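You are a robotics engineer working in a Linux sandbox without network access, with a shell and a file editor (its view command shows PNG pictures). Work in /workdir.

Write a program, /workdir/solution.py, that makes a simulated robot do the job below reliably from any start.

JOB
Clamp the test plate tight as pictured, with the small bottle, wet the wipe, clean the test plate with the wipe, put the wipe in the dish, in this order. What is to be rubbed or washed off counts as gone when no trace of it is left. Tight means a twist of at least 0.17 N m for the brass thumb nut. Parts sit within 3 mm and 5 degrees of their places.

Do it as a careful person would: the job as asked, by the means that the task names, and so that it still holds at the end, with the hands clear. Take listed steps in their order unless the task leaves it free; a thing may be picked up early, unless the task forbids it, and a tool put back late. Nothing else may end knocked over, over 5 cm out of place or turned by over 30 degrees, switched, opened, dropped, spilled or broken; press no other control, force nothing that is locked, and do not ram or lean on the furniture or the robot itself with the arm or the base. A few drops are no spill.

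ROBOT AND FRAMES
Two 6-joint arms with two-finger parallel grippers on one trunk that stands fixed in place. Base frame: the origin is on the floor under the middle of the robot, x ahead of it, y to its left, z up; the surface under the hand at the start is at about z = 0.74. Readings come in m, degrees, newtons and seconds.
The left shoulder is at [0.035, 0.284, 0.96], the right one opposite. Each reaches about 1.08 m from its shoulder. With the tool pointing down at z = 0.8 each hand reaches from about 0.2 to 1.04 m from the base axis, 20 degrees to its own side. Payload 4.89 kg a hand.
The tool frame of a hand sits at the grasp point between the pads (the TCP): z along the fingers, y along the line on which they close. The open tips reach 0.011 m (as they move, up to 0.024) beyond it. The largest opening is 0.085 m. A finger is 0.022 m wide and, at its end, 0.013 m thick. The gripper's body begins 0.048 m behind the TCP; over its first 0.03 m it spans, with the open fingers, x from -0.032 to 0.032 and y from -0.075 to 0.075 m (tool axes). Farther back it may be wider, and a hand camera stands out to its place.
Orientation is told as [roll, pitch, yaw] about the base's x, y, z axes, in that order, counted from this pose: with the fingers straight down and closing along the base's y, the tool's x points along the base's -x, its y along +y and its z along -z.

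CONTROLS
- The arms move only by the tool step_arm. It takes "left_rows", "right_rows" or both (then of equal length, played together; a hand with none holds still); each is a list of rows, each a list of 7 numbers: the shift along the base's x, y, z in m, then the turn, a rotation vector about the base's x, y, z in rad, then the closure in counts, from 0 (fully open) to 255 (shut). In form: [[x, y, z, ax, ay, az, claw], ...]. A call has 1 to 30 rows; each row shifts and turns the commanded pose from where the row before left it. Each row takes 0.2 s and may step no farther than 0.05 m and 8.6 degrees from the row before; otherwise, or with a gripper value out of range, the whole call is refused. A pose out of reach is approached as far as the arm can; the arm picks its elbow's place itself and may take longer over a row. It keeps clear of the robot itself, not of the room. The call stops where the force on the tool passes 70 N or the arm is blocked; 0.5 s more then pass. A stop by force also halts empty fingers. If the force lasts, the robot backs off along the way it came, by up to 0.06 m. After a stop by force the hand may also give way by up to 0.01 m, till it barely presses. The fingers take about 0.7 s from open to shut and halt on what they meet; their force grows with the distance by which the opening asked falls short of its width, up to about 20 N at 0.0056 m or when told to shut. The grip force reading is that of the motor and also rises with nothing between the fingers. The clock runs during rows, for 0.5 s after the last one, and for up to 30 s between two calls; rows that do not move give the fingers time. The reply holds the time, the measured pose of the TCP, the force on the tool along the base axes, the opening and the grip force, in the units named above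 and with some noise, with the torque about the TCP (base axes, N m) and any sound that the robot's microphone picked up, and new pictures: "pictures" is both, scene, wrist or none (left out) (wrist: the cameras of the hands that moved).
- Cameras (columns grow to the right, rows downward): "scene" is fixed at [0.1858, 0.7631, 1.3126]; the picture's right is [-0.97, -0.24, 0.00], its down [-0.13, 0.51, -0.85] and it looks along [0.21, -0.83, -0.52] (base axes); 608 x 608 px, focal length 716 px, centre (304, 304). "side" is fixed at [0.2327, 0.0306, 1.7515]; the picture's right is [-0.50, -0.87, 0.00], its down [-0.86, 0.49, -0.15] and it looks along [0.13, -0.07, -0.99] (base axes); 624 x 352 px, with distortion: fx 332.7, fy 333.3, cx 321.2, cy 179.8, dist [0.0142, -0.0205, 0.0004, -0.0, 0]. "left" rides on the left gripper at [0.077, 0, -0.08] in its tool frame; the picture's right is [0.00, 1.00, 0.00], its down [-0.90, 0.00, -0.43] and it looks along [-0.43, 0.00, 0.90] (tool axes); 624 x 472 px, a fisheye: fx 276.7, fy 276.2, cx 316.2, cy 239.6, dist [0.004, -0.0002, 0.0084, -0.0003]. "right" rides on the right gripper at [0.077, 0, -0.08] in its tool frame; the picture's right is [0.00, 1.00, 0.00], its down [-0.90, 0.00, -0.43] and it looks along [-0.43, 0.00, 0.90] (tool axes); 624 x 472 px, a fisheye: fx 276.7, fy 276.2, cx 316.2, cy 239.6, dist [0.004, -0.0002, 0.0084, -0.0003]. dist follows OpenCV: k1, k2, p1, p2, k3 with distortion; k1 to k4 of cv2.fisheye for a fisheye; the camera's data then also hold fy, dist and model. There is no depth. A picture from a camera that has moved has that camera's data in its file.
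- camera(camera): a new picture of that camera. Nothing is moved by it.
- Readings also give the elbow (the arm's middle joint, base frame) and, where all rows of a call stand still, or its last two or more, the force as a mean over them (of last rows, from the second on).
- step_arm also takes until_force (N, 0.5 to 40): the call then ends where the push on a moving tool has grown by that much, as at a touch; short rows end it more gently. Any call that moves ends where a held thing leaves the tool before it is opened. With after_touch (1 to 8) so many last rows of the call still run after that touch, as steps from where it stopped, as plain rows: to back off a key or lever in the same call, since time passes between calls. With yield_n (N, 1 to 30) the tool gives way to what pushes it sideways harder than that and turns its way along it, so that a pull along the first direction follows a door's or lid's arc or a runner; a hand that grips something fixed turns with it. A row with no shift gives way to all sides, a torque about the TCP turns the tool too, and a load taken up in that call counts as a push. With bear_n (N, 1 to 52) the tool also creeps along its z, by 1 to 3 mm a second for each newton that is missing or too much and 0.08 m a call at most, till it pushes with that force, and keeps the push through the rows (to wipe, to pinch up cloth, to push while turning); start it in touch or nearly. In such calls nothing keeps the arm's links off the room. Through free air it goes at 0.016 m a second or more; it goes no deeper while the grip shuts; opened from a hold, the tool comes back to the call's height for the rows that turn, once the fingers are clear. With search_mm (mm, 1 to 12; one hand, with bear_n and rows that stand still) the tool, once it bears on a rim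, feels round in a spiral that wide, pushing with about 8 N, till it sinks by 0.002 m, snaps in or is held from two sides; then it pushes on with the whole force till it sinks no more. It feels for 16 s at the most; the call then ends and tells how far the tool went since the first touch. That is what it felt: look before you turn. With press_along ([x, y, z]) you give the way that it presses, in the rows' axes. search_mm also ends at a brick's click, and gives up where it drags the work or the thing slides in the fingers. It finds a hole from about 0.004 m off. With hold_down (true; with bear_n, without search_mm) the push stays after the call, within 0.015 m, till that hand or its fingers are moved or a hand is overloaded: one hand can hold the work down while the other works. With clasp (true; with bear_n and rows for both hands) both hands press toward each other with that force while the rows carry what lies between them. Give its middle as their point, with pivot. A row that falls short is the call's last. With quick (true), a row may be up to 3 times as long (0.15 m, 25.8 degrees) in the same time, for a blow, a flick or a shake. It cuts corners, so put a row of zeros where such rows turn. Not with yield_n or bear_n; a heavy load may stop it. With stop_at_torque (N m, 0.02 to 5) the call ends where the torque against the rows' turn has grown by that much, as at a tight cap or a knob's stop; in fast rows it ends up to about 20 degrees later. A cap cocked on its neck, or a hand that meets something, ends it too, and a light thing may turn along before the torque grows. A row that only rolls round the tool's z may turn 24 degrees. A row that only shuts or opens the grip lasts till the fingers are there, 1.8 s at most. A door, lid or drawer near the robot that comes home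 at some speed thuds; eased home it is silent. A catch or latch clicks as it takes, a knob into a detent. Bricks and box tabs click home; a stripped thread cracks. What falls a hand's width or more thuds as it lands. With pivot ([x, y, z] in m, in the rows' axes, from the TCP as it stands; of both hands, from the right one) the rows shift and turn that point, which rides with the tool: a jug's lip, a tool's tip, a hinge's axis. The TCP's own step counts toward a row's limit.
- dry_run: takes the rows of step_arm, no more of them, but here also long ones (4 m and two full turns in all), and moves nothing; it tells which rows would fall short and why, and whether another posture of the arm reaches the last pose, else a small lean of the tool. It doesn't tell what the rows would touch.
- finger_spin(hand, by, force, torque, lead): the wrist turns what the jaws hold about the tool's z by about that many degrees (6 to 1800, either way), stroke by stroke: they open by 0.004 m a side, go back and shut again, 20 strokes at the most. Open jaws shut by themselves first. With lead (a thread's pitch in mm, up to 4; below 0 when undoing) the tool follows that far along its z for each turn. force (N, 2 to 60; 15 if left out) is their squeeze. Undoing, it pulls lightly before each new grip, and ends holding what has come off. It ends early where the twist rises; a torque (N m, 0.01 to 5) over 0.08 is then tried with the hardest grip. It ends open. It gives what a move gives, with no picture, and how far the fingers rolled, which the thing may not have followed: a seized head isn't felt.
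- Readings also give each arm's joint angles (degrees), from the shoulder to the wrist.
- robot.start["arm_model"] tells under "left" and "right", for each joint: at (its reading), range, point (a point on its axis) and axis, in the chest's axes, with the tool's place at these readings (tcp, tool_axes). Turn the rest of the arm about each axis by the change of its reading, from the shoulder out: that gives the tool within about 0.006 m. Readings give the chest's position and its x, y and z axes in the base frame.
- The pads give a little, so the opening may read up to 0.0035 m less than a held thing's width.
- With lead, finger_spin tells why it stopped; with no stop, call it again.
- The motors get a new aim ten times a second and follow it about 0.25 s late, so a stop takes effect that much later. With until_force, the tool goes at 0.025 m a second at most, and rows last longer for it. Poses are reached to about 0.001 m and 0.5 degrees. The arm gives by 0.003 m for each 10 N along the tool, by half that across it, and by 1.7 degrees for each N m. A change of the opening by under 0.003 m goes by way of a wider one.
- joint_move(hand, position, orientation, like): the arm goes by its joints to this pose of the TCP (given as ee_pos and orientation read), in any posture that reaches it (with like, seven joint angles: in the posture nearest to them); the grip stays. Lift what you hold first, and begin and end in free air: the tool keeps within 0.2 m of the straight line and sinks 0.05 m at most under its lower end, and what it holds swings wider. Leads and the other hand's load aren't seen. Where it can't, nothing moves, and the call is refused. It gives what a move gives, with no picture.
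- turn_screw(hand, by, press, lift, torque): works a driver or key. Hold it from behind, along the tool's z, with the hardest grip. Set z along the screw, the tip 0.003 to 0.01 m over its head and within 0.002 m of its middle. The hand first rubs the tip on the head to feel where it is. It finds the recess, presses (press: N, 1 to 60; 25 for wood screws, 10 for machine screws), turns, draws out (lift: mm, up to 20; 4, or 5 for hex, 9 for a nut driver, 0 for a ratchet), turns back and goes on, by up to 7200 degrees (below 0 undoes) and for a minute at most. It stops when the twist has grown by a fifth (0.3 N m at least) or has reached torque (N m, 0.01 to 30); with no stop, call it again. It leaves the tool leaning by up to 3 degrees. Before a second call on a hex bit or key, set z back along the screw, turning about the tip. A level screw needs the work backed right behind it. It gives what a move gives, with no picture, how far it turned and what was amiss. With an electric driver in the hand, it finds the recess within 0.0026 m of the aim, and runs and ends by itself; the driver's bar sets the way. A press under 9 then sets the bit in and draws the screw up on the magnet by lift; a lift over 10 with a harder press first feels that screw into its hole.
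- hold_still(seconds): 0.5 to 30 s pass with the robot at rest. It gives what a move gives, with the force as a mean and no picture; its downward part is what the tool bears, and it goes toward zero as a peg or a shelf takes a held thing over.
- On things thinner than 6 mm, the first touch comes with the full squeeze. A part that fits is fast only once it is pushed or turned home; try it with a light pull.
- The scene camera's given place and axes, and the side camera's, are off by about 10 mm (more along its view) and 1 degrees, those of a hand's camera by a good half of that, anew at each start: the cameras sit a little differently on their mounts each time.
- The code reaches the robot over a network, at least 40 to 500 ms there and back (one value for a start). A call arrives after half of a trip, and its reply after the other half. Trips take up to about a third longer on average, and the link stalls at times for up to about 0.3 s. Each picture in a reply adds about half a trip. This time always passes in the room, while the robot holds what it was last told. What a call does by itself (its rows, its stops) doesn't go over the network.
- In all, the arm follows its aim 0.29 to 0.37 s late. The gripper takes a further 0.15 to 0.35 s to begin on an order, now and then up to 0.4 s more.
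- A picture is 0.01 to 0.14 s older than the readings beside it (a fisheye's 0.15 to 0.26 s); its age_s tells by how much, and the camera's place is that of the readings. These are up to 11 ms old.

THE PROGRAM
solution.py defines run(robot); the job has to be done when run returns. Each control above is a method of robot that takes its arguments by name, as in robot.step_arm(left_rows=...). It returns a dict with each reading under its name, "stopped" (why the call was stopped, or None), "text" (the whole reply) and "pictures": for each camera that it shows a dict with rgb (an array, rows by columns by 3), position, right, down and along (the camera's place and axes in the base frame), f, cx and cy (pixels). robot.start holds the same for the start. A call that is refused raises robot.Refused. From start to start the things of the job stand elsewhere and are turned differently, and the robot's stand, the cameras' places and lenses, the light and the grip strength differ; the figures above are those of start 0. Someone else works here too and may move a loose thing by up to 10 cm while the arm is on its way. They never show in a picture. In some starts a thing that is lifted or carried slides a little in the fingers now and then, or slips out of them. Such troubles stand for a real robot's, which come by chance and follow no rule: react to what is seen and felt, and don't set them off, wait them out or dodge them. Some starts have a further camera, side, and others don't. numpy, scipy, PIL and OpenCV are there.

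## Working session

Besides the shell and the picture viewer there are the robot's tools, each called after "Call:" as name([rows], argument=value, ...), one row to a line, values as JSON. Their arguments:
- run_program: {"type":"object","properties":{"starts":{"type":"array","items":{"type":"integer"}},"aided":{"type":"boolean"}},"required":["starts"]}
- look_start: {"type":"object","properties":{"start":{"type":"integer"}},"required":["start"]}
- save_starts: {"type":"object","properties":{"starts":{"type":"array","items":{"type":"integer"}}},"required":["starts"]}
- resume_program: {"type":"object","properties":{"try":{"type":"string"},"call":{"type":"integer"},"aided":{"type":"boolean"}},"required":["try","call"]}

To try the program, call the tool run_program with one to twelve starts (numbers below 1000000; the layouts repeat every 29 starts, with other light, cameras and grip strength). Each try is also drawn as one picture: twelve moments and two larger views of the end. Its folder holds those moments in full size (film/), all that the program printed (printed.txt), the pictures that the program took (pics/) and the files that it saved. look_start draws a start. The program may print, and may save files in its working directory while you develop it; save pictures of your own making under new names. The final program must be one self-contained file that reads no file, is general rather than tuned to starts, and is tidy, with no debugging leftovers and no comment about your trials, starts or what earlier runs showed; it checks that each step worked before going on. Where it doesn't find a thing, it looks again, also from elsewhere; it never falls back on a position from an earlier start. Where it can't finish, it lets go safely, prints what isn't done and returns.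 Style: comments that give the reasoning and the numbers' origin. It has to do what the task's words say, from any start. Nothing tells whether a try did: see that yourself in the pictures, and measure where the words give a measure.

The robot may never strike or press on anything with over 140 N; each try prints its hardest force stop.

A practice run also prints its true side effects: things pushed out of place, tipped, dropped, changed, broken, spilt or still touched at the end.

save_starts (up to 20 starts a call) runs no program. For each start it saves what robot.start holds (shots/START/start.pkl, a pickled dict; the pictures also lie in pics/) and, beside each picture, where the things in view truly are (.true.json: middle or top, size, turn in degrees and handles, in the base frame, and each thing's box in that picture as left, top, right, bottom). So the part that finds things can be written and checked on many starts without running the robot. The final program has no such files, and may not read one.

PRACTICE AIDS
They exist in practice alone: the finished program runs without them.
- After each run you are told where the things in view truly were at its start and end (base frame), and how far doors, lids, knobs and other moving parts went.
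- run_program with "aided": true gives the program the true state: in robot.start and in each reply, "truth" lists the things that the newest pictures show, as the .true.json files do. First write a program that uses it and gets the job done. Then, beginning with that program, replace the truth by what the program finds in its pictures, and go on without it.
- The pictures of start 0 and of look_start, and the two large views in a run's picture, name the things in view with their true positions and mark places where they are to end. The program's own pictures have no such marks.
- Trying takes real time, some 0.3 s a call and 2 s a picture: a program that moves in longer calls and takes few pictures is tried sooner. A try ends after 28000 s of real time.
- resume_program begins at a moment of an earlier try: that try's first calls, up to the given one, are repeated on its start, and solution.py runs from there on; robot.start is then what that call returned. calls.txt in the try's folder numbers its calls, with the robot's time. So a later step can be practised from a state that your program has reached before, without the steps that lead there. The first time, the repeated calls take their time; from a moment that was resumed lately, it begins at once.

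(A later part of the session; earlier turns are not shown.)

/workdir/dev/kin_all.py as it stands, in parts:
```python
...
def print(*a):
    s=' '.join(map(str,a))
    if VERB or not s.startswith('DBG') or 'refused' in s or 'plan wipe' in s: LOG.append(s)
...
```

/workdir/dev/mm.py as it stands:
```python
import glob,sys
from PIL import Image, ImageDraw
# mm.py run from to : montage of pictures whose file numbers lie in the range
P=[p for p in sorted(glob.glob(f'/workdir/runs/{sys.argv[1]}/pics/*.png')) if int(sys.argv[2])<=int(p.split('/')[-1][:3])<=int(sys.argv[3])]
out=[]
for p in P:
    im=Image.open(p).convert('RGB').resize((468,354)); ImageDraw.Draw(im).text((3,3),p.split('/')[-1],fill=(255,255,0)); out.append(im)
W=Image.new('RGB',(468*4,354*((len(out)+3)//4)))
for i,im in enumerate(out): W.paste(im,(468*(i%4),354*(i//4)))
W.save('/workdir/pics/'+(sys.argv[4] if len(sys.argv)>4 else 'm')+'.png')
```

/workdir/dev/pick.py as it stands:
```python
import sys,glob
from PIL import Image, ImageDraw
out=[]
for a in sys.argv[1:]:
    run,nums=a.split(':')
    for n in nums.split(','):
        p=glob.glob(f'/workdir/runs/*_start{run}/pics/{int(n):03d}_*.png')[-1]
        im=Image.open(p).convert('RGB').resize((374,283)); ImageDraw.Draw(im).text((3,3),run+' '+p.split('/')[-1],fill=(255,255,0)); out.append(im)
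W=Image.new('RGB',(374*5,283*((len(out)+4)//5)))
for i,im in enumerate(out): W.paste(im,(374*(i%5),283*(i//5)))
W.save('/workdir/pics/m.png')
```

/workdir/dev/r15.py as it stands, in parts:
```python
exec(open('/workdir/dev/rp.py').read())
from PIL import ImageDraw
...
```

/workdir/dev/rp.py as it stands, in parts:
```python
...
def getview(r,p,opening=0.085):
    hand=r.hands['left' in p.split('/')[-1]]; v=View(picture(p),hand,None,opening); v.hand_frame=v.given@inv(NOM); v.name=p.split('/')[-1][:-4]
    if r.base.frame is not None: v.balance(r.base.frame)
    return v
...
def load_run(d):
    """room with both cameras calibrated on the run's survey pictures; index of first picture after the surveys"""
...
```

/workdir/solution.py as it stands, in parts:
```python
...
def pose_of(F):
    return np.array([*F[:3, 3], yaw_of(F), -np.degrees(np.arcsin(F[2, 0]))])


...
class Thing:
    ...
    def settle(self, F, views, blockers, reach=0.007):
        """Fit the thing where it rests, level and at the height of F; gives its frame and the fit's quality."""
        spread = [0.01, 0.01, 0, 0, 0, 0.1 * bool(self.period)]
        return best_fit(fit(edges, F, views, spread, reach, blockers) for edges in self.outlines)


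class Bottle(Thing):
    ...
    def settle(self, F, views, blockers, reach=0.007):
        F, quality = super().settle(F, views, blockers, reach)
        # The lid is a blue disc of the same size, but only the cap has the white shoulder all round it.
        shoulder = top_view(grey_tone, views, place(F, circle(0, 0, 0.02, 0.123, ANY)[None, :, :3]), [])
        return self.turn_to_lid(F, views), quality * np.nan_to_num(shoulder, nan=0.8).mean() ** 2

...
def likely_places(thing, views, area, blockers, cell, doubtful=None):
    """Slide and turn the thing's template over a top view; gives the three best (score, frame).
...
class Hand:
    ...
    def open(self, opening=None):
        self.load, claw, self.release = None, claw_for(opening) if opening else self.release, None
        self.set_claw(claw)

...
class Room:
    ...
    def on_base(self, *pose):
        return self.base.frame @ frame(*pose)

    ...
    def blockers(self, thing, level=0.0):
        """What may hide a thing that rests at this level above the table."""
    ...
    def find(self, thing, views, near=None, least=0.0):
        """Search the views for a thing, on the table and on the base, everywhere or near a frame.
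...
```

```bash
cd /workdir && n=$(grep -n "^class Arm" solution.py | cut -d: -f1); sed -n "$((n-32)),$((n+215))p" solution.py; ls dev
```

```text
        out.append((scores[k, i, j], F @ frame(x[i, j], y[i, j], 0, turns[k])))
        alike = abs(wrap(turns - turns[k], thing.period or 360)) < 30
        scores[alike, max(i - 6, 0):i + 7, max(j - 6, 0):j + 7] = -1
    return out


def cloth_patches(rgb, ground, seen):
    """Masks of the patches of cloth colour in a top view (2 mm cells) where it differs from an earlier one.

    The colour alone won't do: metal has much the same.  The wipe covers 30 to 58 square cm.
    """
    rgb, ground = (ndimage.gaussian_filter(image, (1, 1, 0)) for image in (rgb, ground))
    mask = seen & (abs(rgb - ground).max(-1) > 0.04) & (abs(chroma(rgb, BLUE) - 0.19) < 0.1) & (rgb.mean(-1) > 0.55)
    mask = ndimage.binary_closing(ndimage.binary_opening(mask, iterations=2), iterations=4)
    labels, count = ndimage.label(ndimage.binary_fill_holes(mask))
    return [labels == k + 1 for k in range(count) if 8 < (labels == k + 1).sum() * 0.04 < 80]


def search(thing, views, area, blockers, cell=0.003, doubtful=None):
    """How well the thing's look and edges match the views at best (0: nowhere), and its frame there."""
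    best = 0.0, None
    for score, F in likely_places(thing, views, area, blockers, cell, doubtful):
        if score > 0.35:
            F, quality = thing.settle(F, views, blockers, 2.5 * cell)
            # Where a part of the thing may be out of sight, fewer of its edges are asked for.
            if quality > (0.2 if doubtful else 0.3) and score * quality > best[0]:
                best = score * quality, F
    return best


# ---------------------------------------------------------------- an arm and its hand

class Arm:
    """The kinematics of an arm, from the robot's own description of it."""

    def __init__(self, start, side):
        model, chest, tool = start["arm_model"][side], np.eye(4), np.eye(4)
        chest[:3, :3], chest[:3, 3] = np.transpose(start["chest axes"]), start["chest position"]
        tool[:3, :3], tool[:3, 3] = np.transpose(model["tool_axes"]) * [-1, 1, -1], model["tcp"]
        self.used = np.any(model["axis"], 1)
        self.rest, self.hand = np.radians(model["at"])[self.used], chest @ tool
        self.points = place(chest, model["point"])[self.used]
        self.axes = np.array(model["axis"])[self.used] @ chest[:3, :3].T
        # Keep 4 degrees from each stop, the elbow from lying straight or folding onto the
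        # body, and the wrist's middle joint 28 degrees from where two axes line up.
        self.limits = np.array(model["range"])[self.used] + [4, -4]
        self.limits[2], self.limits[4] = (15, 153), (28, 152)

    def forward(self, joints):
        """The hand's frame, and a point on each joint's axis and its direction."""
        T, points, axes = np.eye(4), [], []
        for point, axis, turn in zip(self.points, self.axes, joints - self.rest):
            points.append(place(T, point))
            axes.append(T[:3, :3] @ axis)
            link = twist([0, 0, 0, *axis * turn])
            link[:3, 3] = point - link[:3, :3] @ point
            T = T @ link
        return T @ self.hand, np.array(points), np.array(axes)

    def solve(self, pose, joints):
        """Joints near the given ones that reach the pose (damped Newton steps), or None."""
        goal = frame(*pose)
        for _ in range(16):
            F, points, axes = self.forward(joints)
            miss = step_between(F, goal)
            if abs(miss).max() < 0.002:
                return joints
            J = np.r_[np.cross(axes, F[:3, 3] - points).T, axes.T]
            step = J.T @ np.linalg.solve(J @ J.T + 1e-5 * np.eye(6), miss)
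            joints = joints + step * min(1, 0.6 / abs(step).max())
        return None

    def excess(self, joints):
        """How far each joint is beyond its limits."""
        return abs(np.clip(np.degrees(joints), *self.limits.T) - np.degrees(joints))

    def allows(self, joints, blocks, excess=0.0):
        """Whether the joints are within their limits and the links, as balls of 0.065 m, are clear."""
        if joints is None or np.any(self.excess(joints) > excess):
            return False
        F, points, _ = self.forward(joints)
        links = [*np.linspace(points[2], points[3], 5), points[4], place(F, [0, 0, 0.242])]
        return gap(np.c_[links, np.full(len(links), 0.065)], blocks) > 0.005

    def strain(self, pose):
        """A cost that grows as the wrist, 0.242 m behind the TCP, comes close to the shoulder or the trunk."""
        wrist = place(frame(*pose), [0, 0, 0.242])
        return ramp(0.35 - np.hypot(*(wrist - self.points[0])[:2]), 0, 0.08) + ramp(0.3 - wrist[0], 0, 0.1)

    def posture(self, pose, blocks):
        """The joints at this pose, or None.  The last joint has under a full turn, so they are unique."""
        joints = self.rest
        for share in (0, 0.5, 1) if abs(pose[4]) > 20 else (1,):
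            solved = self.solve(pose * [1, 1, 1, 1, share], joints)
            joints = joints if solved is None and share < 1 else solved
        if joints is not None:
            joints = np.r_[joints[:-1], wrap(joints[-1], 2 * np.pi)]
        return joints if self.allows(joints, blocks) else None

    def follow(self, poses, joints, blocks):
        """The joints at the end of a way through the poses, or None if the arm can't take it."""
        excess = 1.5 * self.excess(joints)  # a joint that has strayed must be let back
        for pose in subdivide(poses, 0.08, 25):
            joints = self.solve(pose, joints)
            if not self.allows(joints, blocks, excess):
                return None
        return joints


class Hand:
    """Moves one hand and keeps its readings, its camera's calibration and what it holds."""

    def __init__(self, robot, side):
        self.robot, self.side, self.arm = robot, side, Arm(robot.start, side)
        self.sign = 1 if side == "left" else -1
        self.mount, self.bias, self.tint, self.brightness, self.base = np.eye(4), np.zeros(2), None, None, None
        self.claw, self.load, self.hold, self.release, self.sounds = 0, None, None, None, ""
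        self.note(robot.start)
        self.forget_aim()

    def note(self, reply):
        """Take in the readings of a reply."""
        self.reply = reply
        self.frame = frame(*reply[self.side + "_ee_pos"], *reply[self.side + "_orientation"][::-1])
        self.joints = np.radians(reply[self.side + "_joint angles"])[self.arm.used]
        self.opening, self.grip = reply[self.side + "_opening"], reply[self.side + "_finger_force"]
        self.sounds += str(reply.get("heard", ""))
        if self.load and "left the tool" in (reply.get("stopped") or ""):
            self.load.lose(self.frame @ self.hold)
            self.load = None

    def forget_aim(self):
        # Rows count from the commanded pose, which can't be read.  The hand lands some 0.3 mm
        # and 0.15 degrees round it, so it is tracked here and corrected by a running mean.
        self.aim, self.landings = self.frame.copy(), 0

    @property
    def pose(self):
        return pose_of(self.aim)

    def view(self):
        return View(self.reply["pictures"][self.side], self, self.frame, self.opening)

    def from_here(self, poses):
        """The present pose and the given ones, with whole turns taken out of the first step."""
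        turns = poses[0][3] - self.pose[3] - wrap(poses[0][3] - self.pose[3])
        return [self.pose] + [np.subtract(pose, [0, 0, 0, turns, 0]) for pose in poses]

    def steps(self, poses, shift, turn):
        frames = [self.aim] + [frame(*pose) for pose in subdivide(self.from_here(poses), shift, turn)]
        return [step_between(A, B) for A, B in itertools.pairwise(frames)]

    def reaches(self, poses):
        """The robot's own word on a way; it also knows its trunk and the other arm."""
        for coarse in (1, 1.5, 2.5, 4):
            steps = self.steps(poses, 0.15 * coarse, 40 * coarse)
            if len(steps) <= 30:
                break
        try:
            reply = self.robot.dry_run(**{self.side + "_rows": [[*step.tolist(), self.claw] for step in steps]})
        except self.robot.Refused:
            return True  # too long to ask about; the way has passed this program's own checks
        return "fall short" not in reply["text"]

    def play(self, steps, claws=None, look=False, **options):
        """Send rows.  Tells whether they ended at a touch that was asked for."""
        claws = [self.claw] * len(steps) if claws is None else claws
        self.claw = claws[-1]
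        rows = [[*map(float, step), int(claw)] for step, claw in zip(steps, claws)]
        # The arm is 0.37 s late and a picture 0.26 s old at most; two rows more let both catch up.
        rows += [[0.0] * 6 + [int(self.claw)]] * (2 if look else 0)
        while rows:
            part, rows = rows[:30], rows[30:]
            pictures = {"pictures": "wrist"} if look and not rows else {}
            self.note(self.robot.step_arm(**{self.side + "_rows": part}, **pictures, **options))
            for row in part:
                self.aim = stepped(self.aim, row[:6])
            stopped = self.reply["stopped"] or ""
            if "as much as was asked" in stopped:
                way = np.array(part[0][:3]) / np.linalg.norm(part[0][:3])
                self.aim[:3, 3] += way * (way @ (self.frame - self.aim)[:3, 3])
                return True
            if stopped or "bear_n" in options or "out of reach" in self.reply["text"]:
                self.forget_aim()
            if stopped or "out of reach" in self.reply["text"]:
                raise Trouble(stopped or f"the {self.side} hand fell short")
        return False

    def move(self, *poses, claw=None, pace=0.045, look=False):
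        """Go through the poses in straight lines, at most pace m in each row."""
        self.claw = self.claw if claw is None else claw
        steps = self.steps(poses, pace, min(8, 250 * pace)) or [np.zeros(6)]
        self.play(steps, look=look)
        # The motors ignore a change of aim under 1 mm or 0.5 degrees, so only larger ones teach anything.
        fresh = np.repeat([np.linalg.norm(steps[-1][:3]) > 0.004, np.linalg.norm(steps[-1][3:]) > 0.025], 3)
        self.landings = np.minimum(self.landings + fresh, 6)
        self.aim = stepped(self.aim, step_between(self.aim, self.frame) * fresh / np.maximum(self.landings, 1))

    def lift(self, by, **options):
        self.move(raised(self.pose, by), **options)

    def lower(self, depth, force=2.5, pace=0.001):
        """Go straight down, gently; tells whether something was touched on the way."""
        count = max(1, int(np.ceil(depth / pace)))
        return self.play([[0, 0, -depth / count, 0, 0, 0]] * count, until_force=force)

    def set_claw(self, claw, look=False):
        self.play([np.zeros(6)], [claw], look)

    def close(self, claws):
        """Close by these counts, one in each row, and remember the opening that lets go again."""
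        self.release = self.claw
        self.play(np.zeros((len(claws), 6)), claws)

    def gather(self, waist):
        """Close on cloth, with the fingertips pressed on the ground, in steps of about 10 mm.

        Bunched flat, it pushes back at this waist.  If it arches up, the fingers close on till it does.
        """
        self.release = self.claw
        for opening in [*np.linspace(self.opening, waist, int((self.opening - waist) / 0.01) + 2),
                        *np.arange(waist - 0.004, 0.002, -0.004)]:
            # Cloth that only gives way can be reported as lost; whether it is held shows on lifting.
            with contextlib.suppress(Trouble):
                self.play(np.zeros((3, 6)), [claw_for(opening)] * 3, bear_n=4)
            if opening <= waist and self.grip > 2.2:
                break
        self.lift(0.003)

    def open(self, opening=None):
        self.load, claw, self.release = None, claw_for(opening) if opening else self.release, None
        self.set_claw(claw)

    def take(self, thing):
        """Note that the thing is between the fingers, and try it with a light pull: no part weighs over 3 N."""
        self.load, self.hold = thing, inv(self.frame) @ thing.frame
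        if self.play([[0, 0, 0.002, 0, 0, 0]] * 4, until_force=6):
            self.load = None
            thing.lose(thing.frame)
            raise Trouble(f"the {thing.name} is held fast")

    def backed(self, by):
        """The pose farther back along the fingers."""
        return pose_of(self.aim @ frame(z=by))

    def balls(self, opening=None):
        """The gripper and what it holds, as balls in the hand frame."""
        balls = gripper_balls(self.opening if opening is None else opening)
build.sh
cal1.py
cam.py
closeups.py
dbg.py
e1.py
e10.py
e11.py
e12.py
e13.py
e14.py
e15.py
e16.py
e17.py
e18.py
e19.py
e2.py
e3.py
e4.py
e5.py
e6.py
e7.py
e8.py
e9.py
ed.py
endpics.py
final.py
ft.py
gaps.py
kin.py
kin.txt
kin_all.py
lay.py
lay3.py
lib0.py
m2.py
m3.py
mm.py
mont.py
mos.py
ov.py
p1.py
p_head.py
pick.py
pl.py
pm.py
pp.py
r1.py
r10.py
r11.py
r12.py
r13.py
r14.py
r15.py
r16.py
r17.py
r2.py
r3.py
r4.py
r5.pkl
r5.py
r6.py
r7.py
r8.py
r9.py
rp.py
rv.py
sim.py
slides.py
slips.py
t1.py
t10.py
t11.py
t12.py
t13.py
t14.py
t15.py
t16.py
t17.py
t18.py
t19.py
t2.py
t20.py
t21.py
t22.py
t23.py
t24.py
t25.py
t26.py
t27.py
t28.py
t29.py
t3.py
t30.py
t4.py
t5.py
t6.py
t7.py
t8.py
t9.py
tl.py
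tr.py
u1.py
u2.py
u3.py
u4.py
u5.py
vt.py
vv.py
wrap.py
x_dose1.py
x_dose2.py
x_dose_head.py
x_drop.py
x_probe.py
x_reach.py
x_right.py
x_slip.py
x_slip2.py
x_slip3.py
x_stair.py
x_tip.py
x_truth.py
x_wet.py
```

```bash
cd /workdir && python3 dev/pick.py 549:117,122,129,131,133,136,145,153,157,159,161,164,166,168,176,184,186,188,190,193,231,236,238,240,242
```

```text
(no output)
```

View /workdir/pics/m.png

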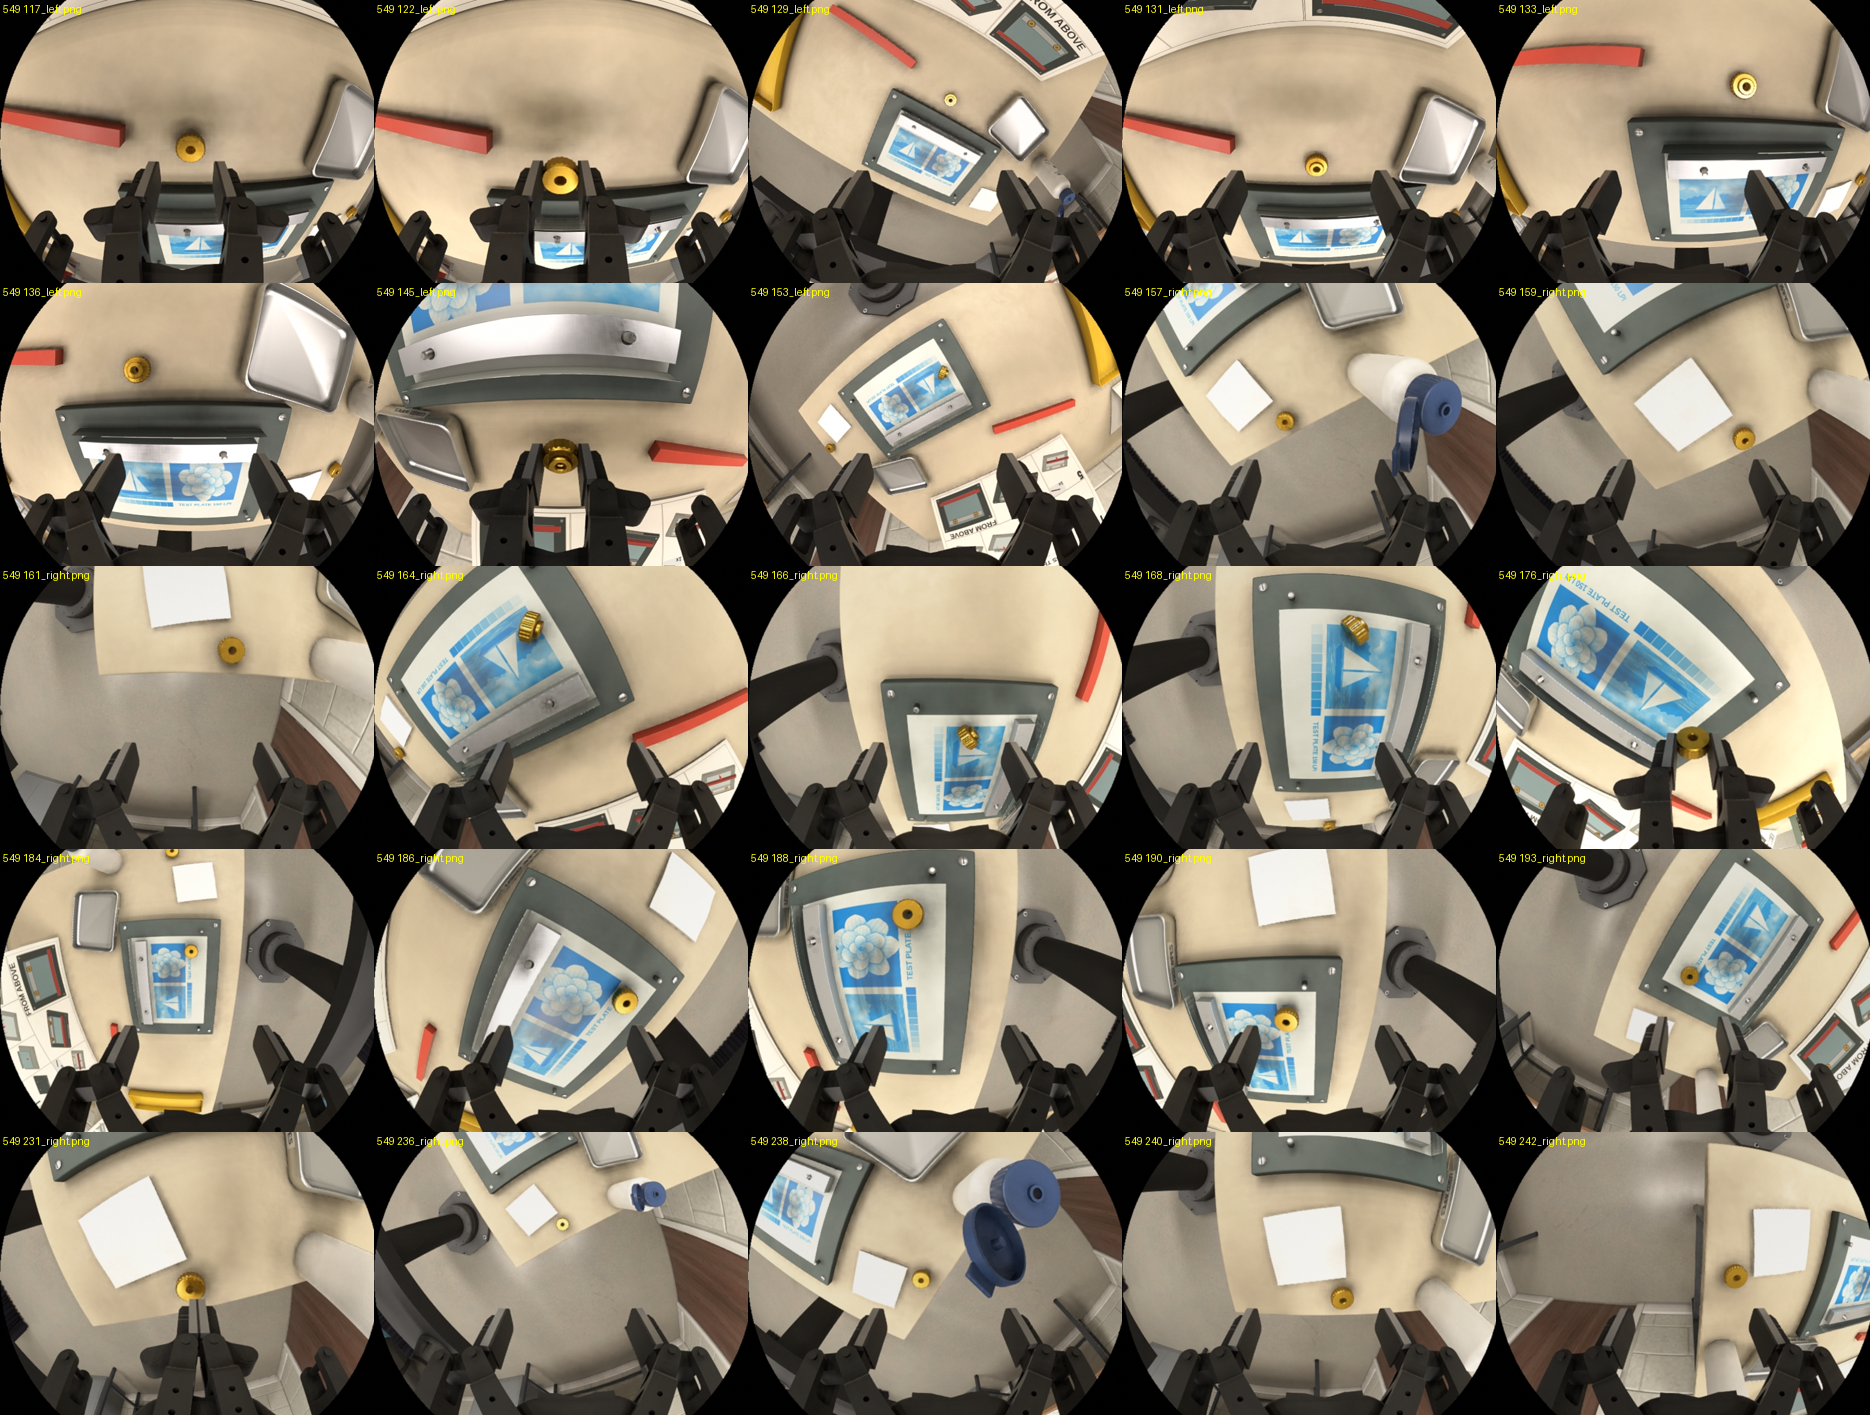

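```bash
cd /workdir && sed -n '1050,1102p' solution.py && cat > dev/d1.py <<'E'
exec(open('/workdir/dev/rp.py').read())
import time
d='/workdir/runs/070_start549'
r,P,n=load_run(d)
print(n,[p.split('/')[-1] for p in P[:n]])
views=[getview(r,p) for p in P[:n]]
for t in r.things: t.frame=None
for t in r.things:
    r.find(t,views); print(t.name, None if t.frame is None else np.round(pose_of(t.frame),3))
dish=r.dish; keep=dish.frame; dish.frame=None
area=(r.on_base(0,0,0),(-0.18,0.38),(-0.42,0.5))
for name,vs in (('all',views),('right',[v for v in views if v.hand.side=='right']),('left',[v for v in views if v.hand.side=='left'])):
  for score,F in likely_places(dish,vs,area,r.blockers(dish,0),0.003):
    G,q=dish.settle(F,vs,r.blockers(dish,0),0.0075); print(name,round(score,2),np.round(pose_of(F),3),round(q,2),np.round(pose_of(G),3))
E
time python3 dev/d1.py; n=$(grep -n "^class Thing" solution.py | cut -d: -f1); sed -n "$n,$((n+75))p" solution.py;  n=$(grep -n "^def likely_places" solution.py | cut -d: -f1); sed -n "$n,$((n+45))p" solution.py
```

```text
    def find_base(self):
        """Find the base in pictures from high up, before the table's colour is known."""
        views = []
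        for x, y in ((0.42, 0.22), (0.58, 0.2), (0.4, 0.32)):
            for hand in self.hands:
                hand.move(at_height(hand.pose, 1.1), np.array([x, y * hand.sign, 1.1, 0, 0]), claw=0, look=True)
                views.append(hand.view())
                views[-1].table_colour = np.percentile(views[-1].rgb.mean(2)[views[-1].free_pixels() > 0], 85)
            for score, F in likely_places(self.base, views, (frame(z=TABLE), (0.15, 0.95), (-0.45, 0.45)), [], 0.008):
                # The floor beside the table is dark too, but it has no such edges.
                F, quality = best_fit(fit(self.base.edges, F, [view], [0.03, 0.03, 0.02, 0, 0, 0.1], 0.02)
                                      for view in views)
                if score > 0.3 and quality > 0.6:
                    # The studs are on the side away from the robot.
                    self.base.frame = frame(*F[:2, 3], TABLE, wrap(yaw_of(F), 180))
                    for view in views:
                        view.balance(self.base.frame)
                    return views
        raise Trouble("the base is not to be seen")

    def survey(self, hand):
        """Pictures of the whole work place; the first ones of a hand also calibrate its camera."""
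        self.use(hand)
        views, s = [], hand.sign
        for x, y, z, yaw in ((0.05, 0.22, 0.26, 0), (0.16, 0.15, 0.29, 0), (0.03, -0.04, 0.24, -80),
                             (0.05, 0, 0.24, 0), (0.03, 0.04, 0.24, 80)):
            blur = self.whim * self.dice.uniform(-0.05, 0.05, 2)
            pose = pose_of(self.on_base(x + blur[0], y * s + blur[1], z, yaw * s))
            if self.choose([(0, hand, [[pose]], None)])[0]:
                self.travel(pose, claw=0, look=True)
                views.append(self.last_view())
        if not views:
            raise Trouble("no place to look from")
        if hand.base is None:
            self.calibrate(views, 0.025)
        return views

    def calibrate(self, views, reach):
        """Fit the camera's mount, given to about 6 mm and 0.6 degrees, together with the base's place."""
        # The camera's given place is off against the tool's reading by a constant 1 mm or so.
        # Turning the hand tells that from its lever; the ridge term holds both where it hasn't turned.
        A = np.concatenate([np.c_[view.hand_frame[:2, :2], np.eye(2)] for view in views])
        b = np.concatenate([(view.given - view.hand_frame @ frame(-0.077))[:2, 3] for view in views])
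        self.hand.bias = np.linalg.solve(A.T @ A + 0.003 * np.eye(4), A.T @ b)[2:]
        spread = [0.05, 0.05, 0, 0, 0, 0.2] + [0.01] * 3 + [0.02] * 3
        F, before = self.base.frame, self.hand.mount
        for window in (reach, 0.002):
            F, quality = fit(self.base.edges, F, views, spread, window, self.blockers(self.base, BASE_TOP))
        if quality < 0.7:
            self.hand.mount = before
            raise Trouble("the base's edges don't fit the pictures")
        self.hand.base = self.base.frame = F

DBG calibrate right q=0.97 base [ 0.6532 -0.0512  0.74    0.0948 -0.    ] bias [-0.2   0.24]
DBG calibrate right q=0.96 base [ 0.6532 -0.0508  0.74    0.0467 -0.    ] bias [-0.15  0.12]
DBG calibrate left q=0.96 base [ 0.653  -0.0514  0.74   -0.1074 -0.    ] bias [0.06 0.1 ]
DBG calibrate left q=0.96 base [ 0.653  -0.0514  0.74   -0.0908 -0.    ] bias [-0.    0.15]
18 ['001_right.png', '002_left.png', '006_right.png', '009_right.png', '011_right.png', '014_right.png', '016_right.png', '019_right.png', '021_right.png', '024_right.png', '028_left.png', '030_left.png', '033_left.png', '035_left.png', '038_left.png', '040_left.png', '043_left.png', '046_left.png']
DBG find bottle merit 0.46 [  0.7726  -0.3204   0.74   163.9092  -0.    ]
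bottle [  0.773  -0.32    0.74  163.909  -0.   ]
DBG find red bar merit 0.77 [ 0.8358  0.1849  0.74   78.8156 -0.    ]
red bar [ 0.836  0.185  0.74  78.816 -0.   ]
DBG find plate merit 0.68 [ 0.6238  0.2197  0.74   97.515  -0.    ]
plate [ 0.624  0.22   0.74  97.515 -0.   ]
DBG find dish merit 0.00 None
dish None
DBG find wipe merit 0.84 [ 0.6026 -0.2612  0.74    7.9266 -0.    ]
wipe [ 0.603 -0.261  0.74   7.927 -0.   ]
DBG find silver bar merit 0.76 [ 0.7616  0.2631  0.74   87.3281 -0.    ]
silver bar [ 0.762  0.263  0.74  87.328 -0.   ]
DBG find nut merit 0.84 [ 0.6461 -0.325   0.74   -0.0908 -0.    ]
nut [ 0.646 -0.325  0.74  -0.091 -0.   ]
DBG find nut merit 0.84 [ 0.8018  0.0052  0.74   -0.0908 -0.    ]
nut [ 0.802  0.005  0.74  -0.091 -0.   ]
all 0.52 [ 1.028 -0.1    0.74  91.909 -0.   ] 0.22 [ 1.028 -0.099  0.74  90.819 -0.   ]
all 0.44 [ 0.615  0.255  0.74   7.909 -0.   ] 0.21 [ 0.609  0.258  0.74   7.442 -0.   ]
all 0.43 [ 0.629  0.174  0.74   7.909 -0.   ] 0.17 [ 0.626  0.178  0.74   7.58  -0.   ]
right 0.5 [ 0.629  0.168  0.74   7.909 -0.   ] 0.21 [ 0.631  0.164  0.74   4.019 -0.   ]
right 0.49 [ 1.025 -0.097  0.74  91.909 -0.   ] 0.26 [ 1.029 -0.096  0.74  94.775 -0.   ]
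right 0.49 [ 0.617  0.246  0.74   7.909 -0.   ] 0.25 [ 0.623  0.24   0.74   7.623 -0.   ]
left 0.5 [ 1.028 -0.106  0.74  91.909 -0.   ] 0.24 [ 1.028 -0.101  0.74  90.465 -0.   ]
left 0.48 [ 0.815 -0.202  0.74  79.909 -0.   ] 0.96 [ 0.813 -0.197  0.74  80.019 -0.   ]
left 0.43 [ 0.615  0.255  0.74   7.909 -0.   ] 0.16 [ 0.61   0.253  0.74   7.76  -0.   ]
class Thing:
    """A thing with its frame at the middle of its underside and x along its length.

    size is its box, tone tells from table-balanced colours how much a spot looks like it,
    edges are fitted to pictures, and blocks (middle, half sizes, rounding) stand for it when
    the hand has to keep clear.  period is the turn after which it looks the same (0: round).
    level is the height of what shows its tone, and from_above are other edges for steep views.
    fallen names the other postures in which it may land if it is dropped, each a thing of its own.
    """

    def __init__(self, name, size, tone, edges, period, blocks=None, level=None, from_above=None, fallen=()):
        self.name, self.size, self.tone, self.edges, self.period = name, np.array(size), tone, edges, period
        self.outlines = [edges] if from_above is None else [edges, from_above]
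        self.shape = blocks or [((0, 0, size[2] / 2), self.size / 2, 0.0)]
        self.level = size[2] * 0.7 if level is None else level
        self.balls = np.array([(*np.add(middle, p), radius) for middle, half, radius in self.shape for p in
                               itertools.product(*(np.linspace(-h, h, int(np.ceil(h / 0.01)) + 1) for h in half))])
        self.frame, self.hint, self.posture = None, None, "upright"
        self.models = {"upright": copy.copy(self), **dict(fallen)}

    def assume(self, posture, F):
        """The thing lies at this frame in this posture."""
        vars(self).update(vars(self.models[posture]), models=self.models, posture=posture, frame=F)

    def lose(self, near):
        """The thing's place is no longer known; it is likely to be near this frame."""
        self.assume("upright", None)
        self.hint = frame(*near[:2, 3], TABLE, yaw_of(near))

    def blocks(self, F=None):
        F = self.frame if F is None else F
        return [] if F is None else [(F @ frame(*middle), half, radius) for middle, half, radius in self.shape]

    def template(self, u, v):
        """The tone expected at these spots: 1 on the thing, 0 in a rim round it, else nan."""
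        if self.period:
            outside = np.maximum(abs(u) - self.size[0] / 2, abs(v) - self.size[1] / 2)
        else:
            outside = np.hypot(u, v) - self.size[0] / 2
        return np.where(outside < 0.012, 1 - ramp(outside, -0.001, 0.003), np.nan)

    def settle(self, F, views, blockers, reach=0.007):
        """Fit the thing where it rests, level and at the height of F; gives its frame and the fit's quality."""
        spread = [0.01, 0.01, 0, 0, 0, 0.1 * bool(self.period)]
        return best_fit(fit(edges, F, views, spread, reach, blockers) for edges in self.outlines)


class Bottle(Thing):
    """It is found by its blue cap; x points the way that the open lid hangs."""

    def settle(self, F, views, blockers, reach=0.007):
        F, quality = super().settle(F, views, blockers, reach)
        # The lid is a blue disc of the same size, but only the cap has the white shoulder all round it.
        shoulder = top_view(grey_tone, views, place(F, circle(0, 0, 0.02, 0.123, ANY)[None, :, :3]), [])
        return self.turn_to_lid(F, views), quality * np.nan_to_num(shoulder, nan=0.8).mean() ** 2

    @staticmethod
    def turn_to_lid(F, views):
        """Turn the frame so that x points where the lid, a disc leaning 50 degrees, is seen."""
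        disc = place(frame(0.031, 0, 0.162, pitch=-50), circle(0, 0, 0.012, 0, ANY, 16)[:, :3])
        turns = np.arange(0, 360, 4)
        tone = top_view(navy_tone, views, np.array([place(F @ frame(yaw=turn), disc) for turn in turns]), [])
        score = ndimage.gaussian_filter1d(np.nan_to_num(tone, nan=0.3).mean(1), 3, mode="wrap")
        return F @ frame(yaw=turns[score.argmax()])


class Plate(Thing):
    """The plate looks pale, with two blue pictures and a step wedge that tell its turn."""

    def template(self, u, v):
        tone = 0.35 * super().template(u, v)
        tone[(abs(abs(u) - 0.045) < 0.041) & (abs(v - 0.001) < 0.0335)] = 1
        tone[(abs(u + 0.02) < 0.024) & (abs(v + 0.0415) < 0.005)] = 1
        tone[np.hypot(u - 0.046, v - 0.003) < 0.031] = 0.55
        tone[(v > -0.018) & (abs(u + 0.046) < 0.5 * (0.022 - v))] = 0.4
        return tone
def likely_places(thing, views, area, blockers, cell, doubtful=None):
    """Slide and turn the thing's template over a top view; gives the three best (score, frame).

    area is a frame on the surface and the x and y limits of the search in it.  Where
    doubtful(x, y) is true, bare table doesn't count against the thing.
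    """
    F, (x0, x1), (y0, y1) = area
    x, y = np.meshgrid(np.arange(x0, x1, cell), np.arange(y0, y1, cell), indexing="ij")
    tone = top_view(thing.tone, views, place(F, np.stack([x, y, 0 * x + thing.level], -1)), blockers)
    if doubtful:
        tone[doubtful(x, y) & (tone < 0.15)] = np.nan
    seen = np.isfinite(tone).astype(np.float32)
    tone = np.nan_to_num(tone).astype(np.float32)
    half = int(np.hypot(*thing.size[:2]) / 2 / cell) + 6
    a, b = np.mgrid[-half:half + 1, -half:half + 1] * cell

    def correlate(image, kernel):
        return cv2.filter2D(image, -1, kernel.astype(np.float32), borderType=cv2.BORDER_CONSTANT)

    turns = np.arange(0, thing.period or 1, 4)
    scores = []
    for turn in np.radians(turns):
        t = thing.template(a * np.cos(turn) + b * np.sin(turn), b * np.cos(turn) - a * np.sin(turn))
        w = np.isfinite(t) / np.isfinite(t).sum()
        variance, t = np.nanvar(t), np.nan_to_num(t)
        error = correlate(tone ** 2, w) - 2 * correlate(tone, w * t) + correlate(seen, w * t * t)
        # 1 is a perfect match and 0 no better than a plain surface; what is hidden proves nothing.
        match = 1 - error / np.maximum(correlate(seen, w), 0.05) / variance
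        scores.append(match * np.sqrt(abs(correlate(seen, t / t.sum()))))
    scores, out = np.array(scores), []
    for _ in range(3):
        k, i, j = np.unravel_index(scores.argmax(), scores.shape)
        out.append((scores[k, i, j], F @ frame(x[i, j], y[i, j], 0, turns[k])))
        alike = abs(wrap(turns - turns[k], thing.period or 360)) < 30
        scores[alike, max(i - 6, 0):i + 7, max(j - 6, 0):j + 7] = -1
    return out


def cloth_patches(rgb, ground, seen):
    """Masks of the patches of cloth colour in a top view (2 mm cells) where it differs from an earlier one.

    The colour alone won't do: metal has much the same.  The wipe covers 30 to 58 square cm.
    """
    rgb, ground = (ndimage.gaussian_filter(image, (1, 1, 0)) for image in (rgb, ground))
    mask = seen & (abs(rgb - ground).max(-1) > 0.04) & (abs(chroma(rgb, BLUE) - 0.19) < 0.1) & (rgb.mean(-1) > 0.55)
    mask = ndimage.binary_closing(ndimage.binary_opening(mask, iterations=2), iterations=4)
real	0m46.033s
user	0m45.351s
sys	0m0.749s
```

```bash
cd /workdir && python3 dev/mm.py 070_start549 1 46; cat dev/final.py dev/ed.py dev/build.sh; grep -n "def make_plate" -A22 solution.py
```

```text
import glob,re
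s=''.join(open(p).read() for p in sorted(glob.glob('/workdir/src/[a-h].py')))
L=[l for l in s.split('\n') if 'DBG' not in l]
s='\n'.join(L).replace('touched = hand.lower','hand.lower')
open('/workdir/solution.py','w').write(s)
compile(s,'solution.py','exec')
print(len(L),'lines; long ones:')
for i,l in enumerate(s.split('\n')):
    if len(l)>120: print(i+1,len(l),l.strip()[:150])
def sub(f,a,b):
    f=f'/workdir/src/{f}.py' if len(f)==1 else f
    s=open(f).read(); assert s.count(a)==1,(f,a,s.count(a)); open(f,'w').write(s.replace(a,b))
def between(f,a,b,new):
    f=f'/workdir/src/{f}.py' if len(f)==1 else f
    s=open(f).read(); assert s.count(a)==1,(f,a,s.count(a)); i=s.index(a); j=s.index(b,i) if b else len(s); open(f,'w').write(s[:i]+new+s[j:])
#!/bin/bash
# build.sh [plain | extra-file]
cd /workdir
cat src/[a-h].py > solution.py
if [ "$1" != plain ]; then [ -n "$1" ] && cat "$1" >> solution.py; cat dev/wrap.py >> solution.py; fi
python3 -m py_compile solution.py && python3 -m pyflakes solution.py 2>/dev/null | head
491:def make_plate():
492-    """A printed sheet whose lip stands along the +y edge, next to the holes."""
493-    edges = np.concatenate([rectangle(x0, x1, -0.0327, 0.0343, SHEET, BLUE, 0.003)
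494-                            for x0, x1 in ((-0.086, -0.004), (0.004, 0.086))])
495-    edges = edges[(abs(edges[:, 0] - 0.046) > 0.021) | (edges[:, 4] < 0.5)]  # the flower reaches the rim
496-    wedge = rectangle(-0.06, 0.0035, -0.0466, -0.0367, SHEET, BLUE, 0.003)
497-    # The base is bluish too, so at the rim brightness counts a little as well.
498-    rim = rectangle(-0.1, 0.1, -0.075, 0.075, SHEET, (-0.8, 0, 1), 0.008)
499-    edges = np.concatenate([edges, wedge[wedge[:, 4] < -0.5], rim[rim[:, 4] < 0.5]]
500-                           + [circle(x, STUD_X, 0.0036, SHEET, HOLE, 16) for x in (-STUD_Y, STUD_Y)])
501-    return Plate("plate", (0.2, 0.15, 0.018), print_tone, edges, 360,
502-                 [((0, 0, 0), (0.1, 0.075, SHEET / 2), 0), ((0, 0.075, 0.009), (0.1, SHEET / 2, 0.009), 0)], SHEET)
503-
504-
505-def make_head_bar():
506-    """The silver bar.  Its walls mirror the table, so the top edges count from every side; it has no wrong way up."""
507-    edges = np.concatenate([rectangle(-0.095, 0.095, -0.011, 0.011, 0.013, ANY)]
508-                           + [circle(x, 0, 0.0034, 0.013, DARK, 20) for x in (-STUD_Y, STUD_Y)])
509-    on_side = Thing("silver bar", (0.19, 0.013, 0.022), silver_tone,
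510-                    rectangle(-0.095, 0.095, -0.0065, 0.0065, 0.022, ANY), 180)
511-    return Thing("silver bar", (0.19, 0.022, 0.013), grey_tone, edges, 180, fallen={"on its side": on_side})
512-
513-
```

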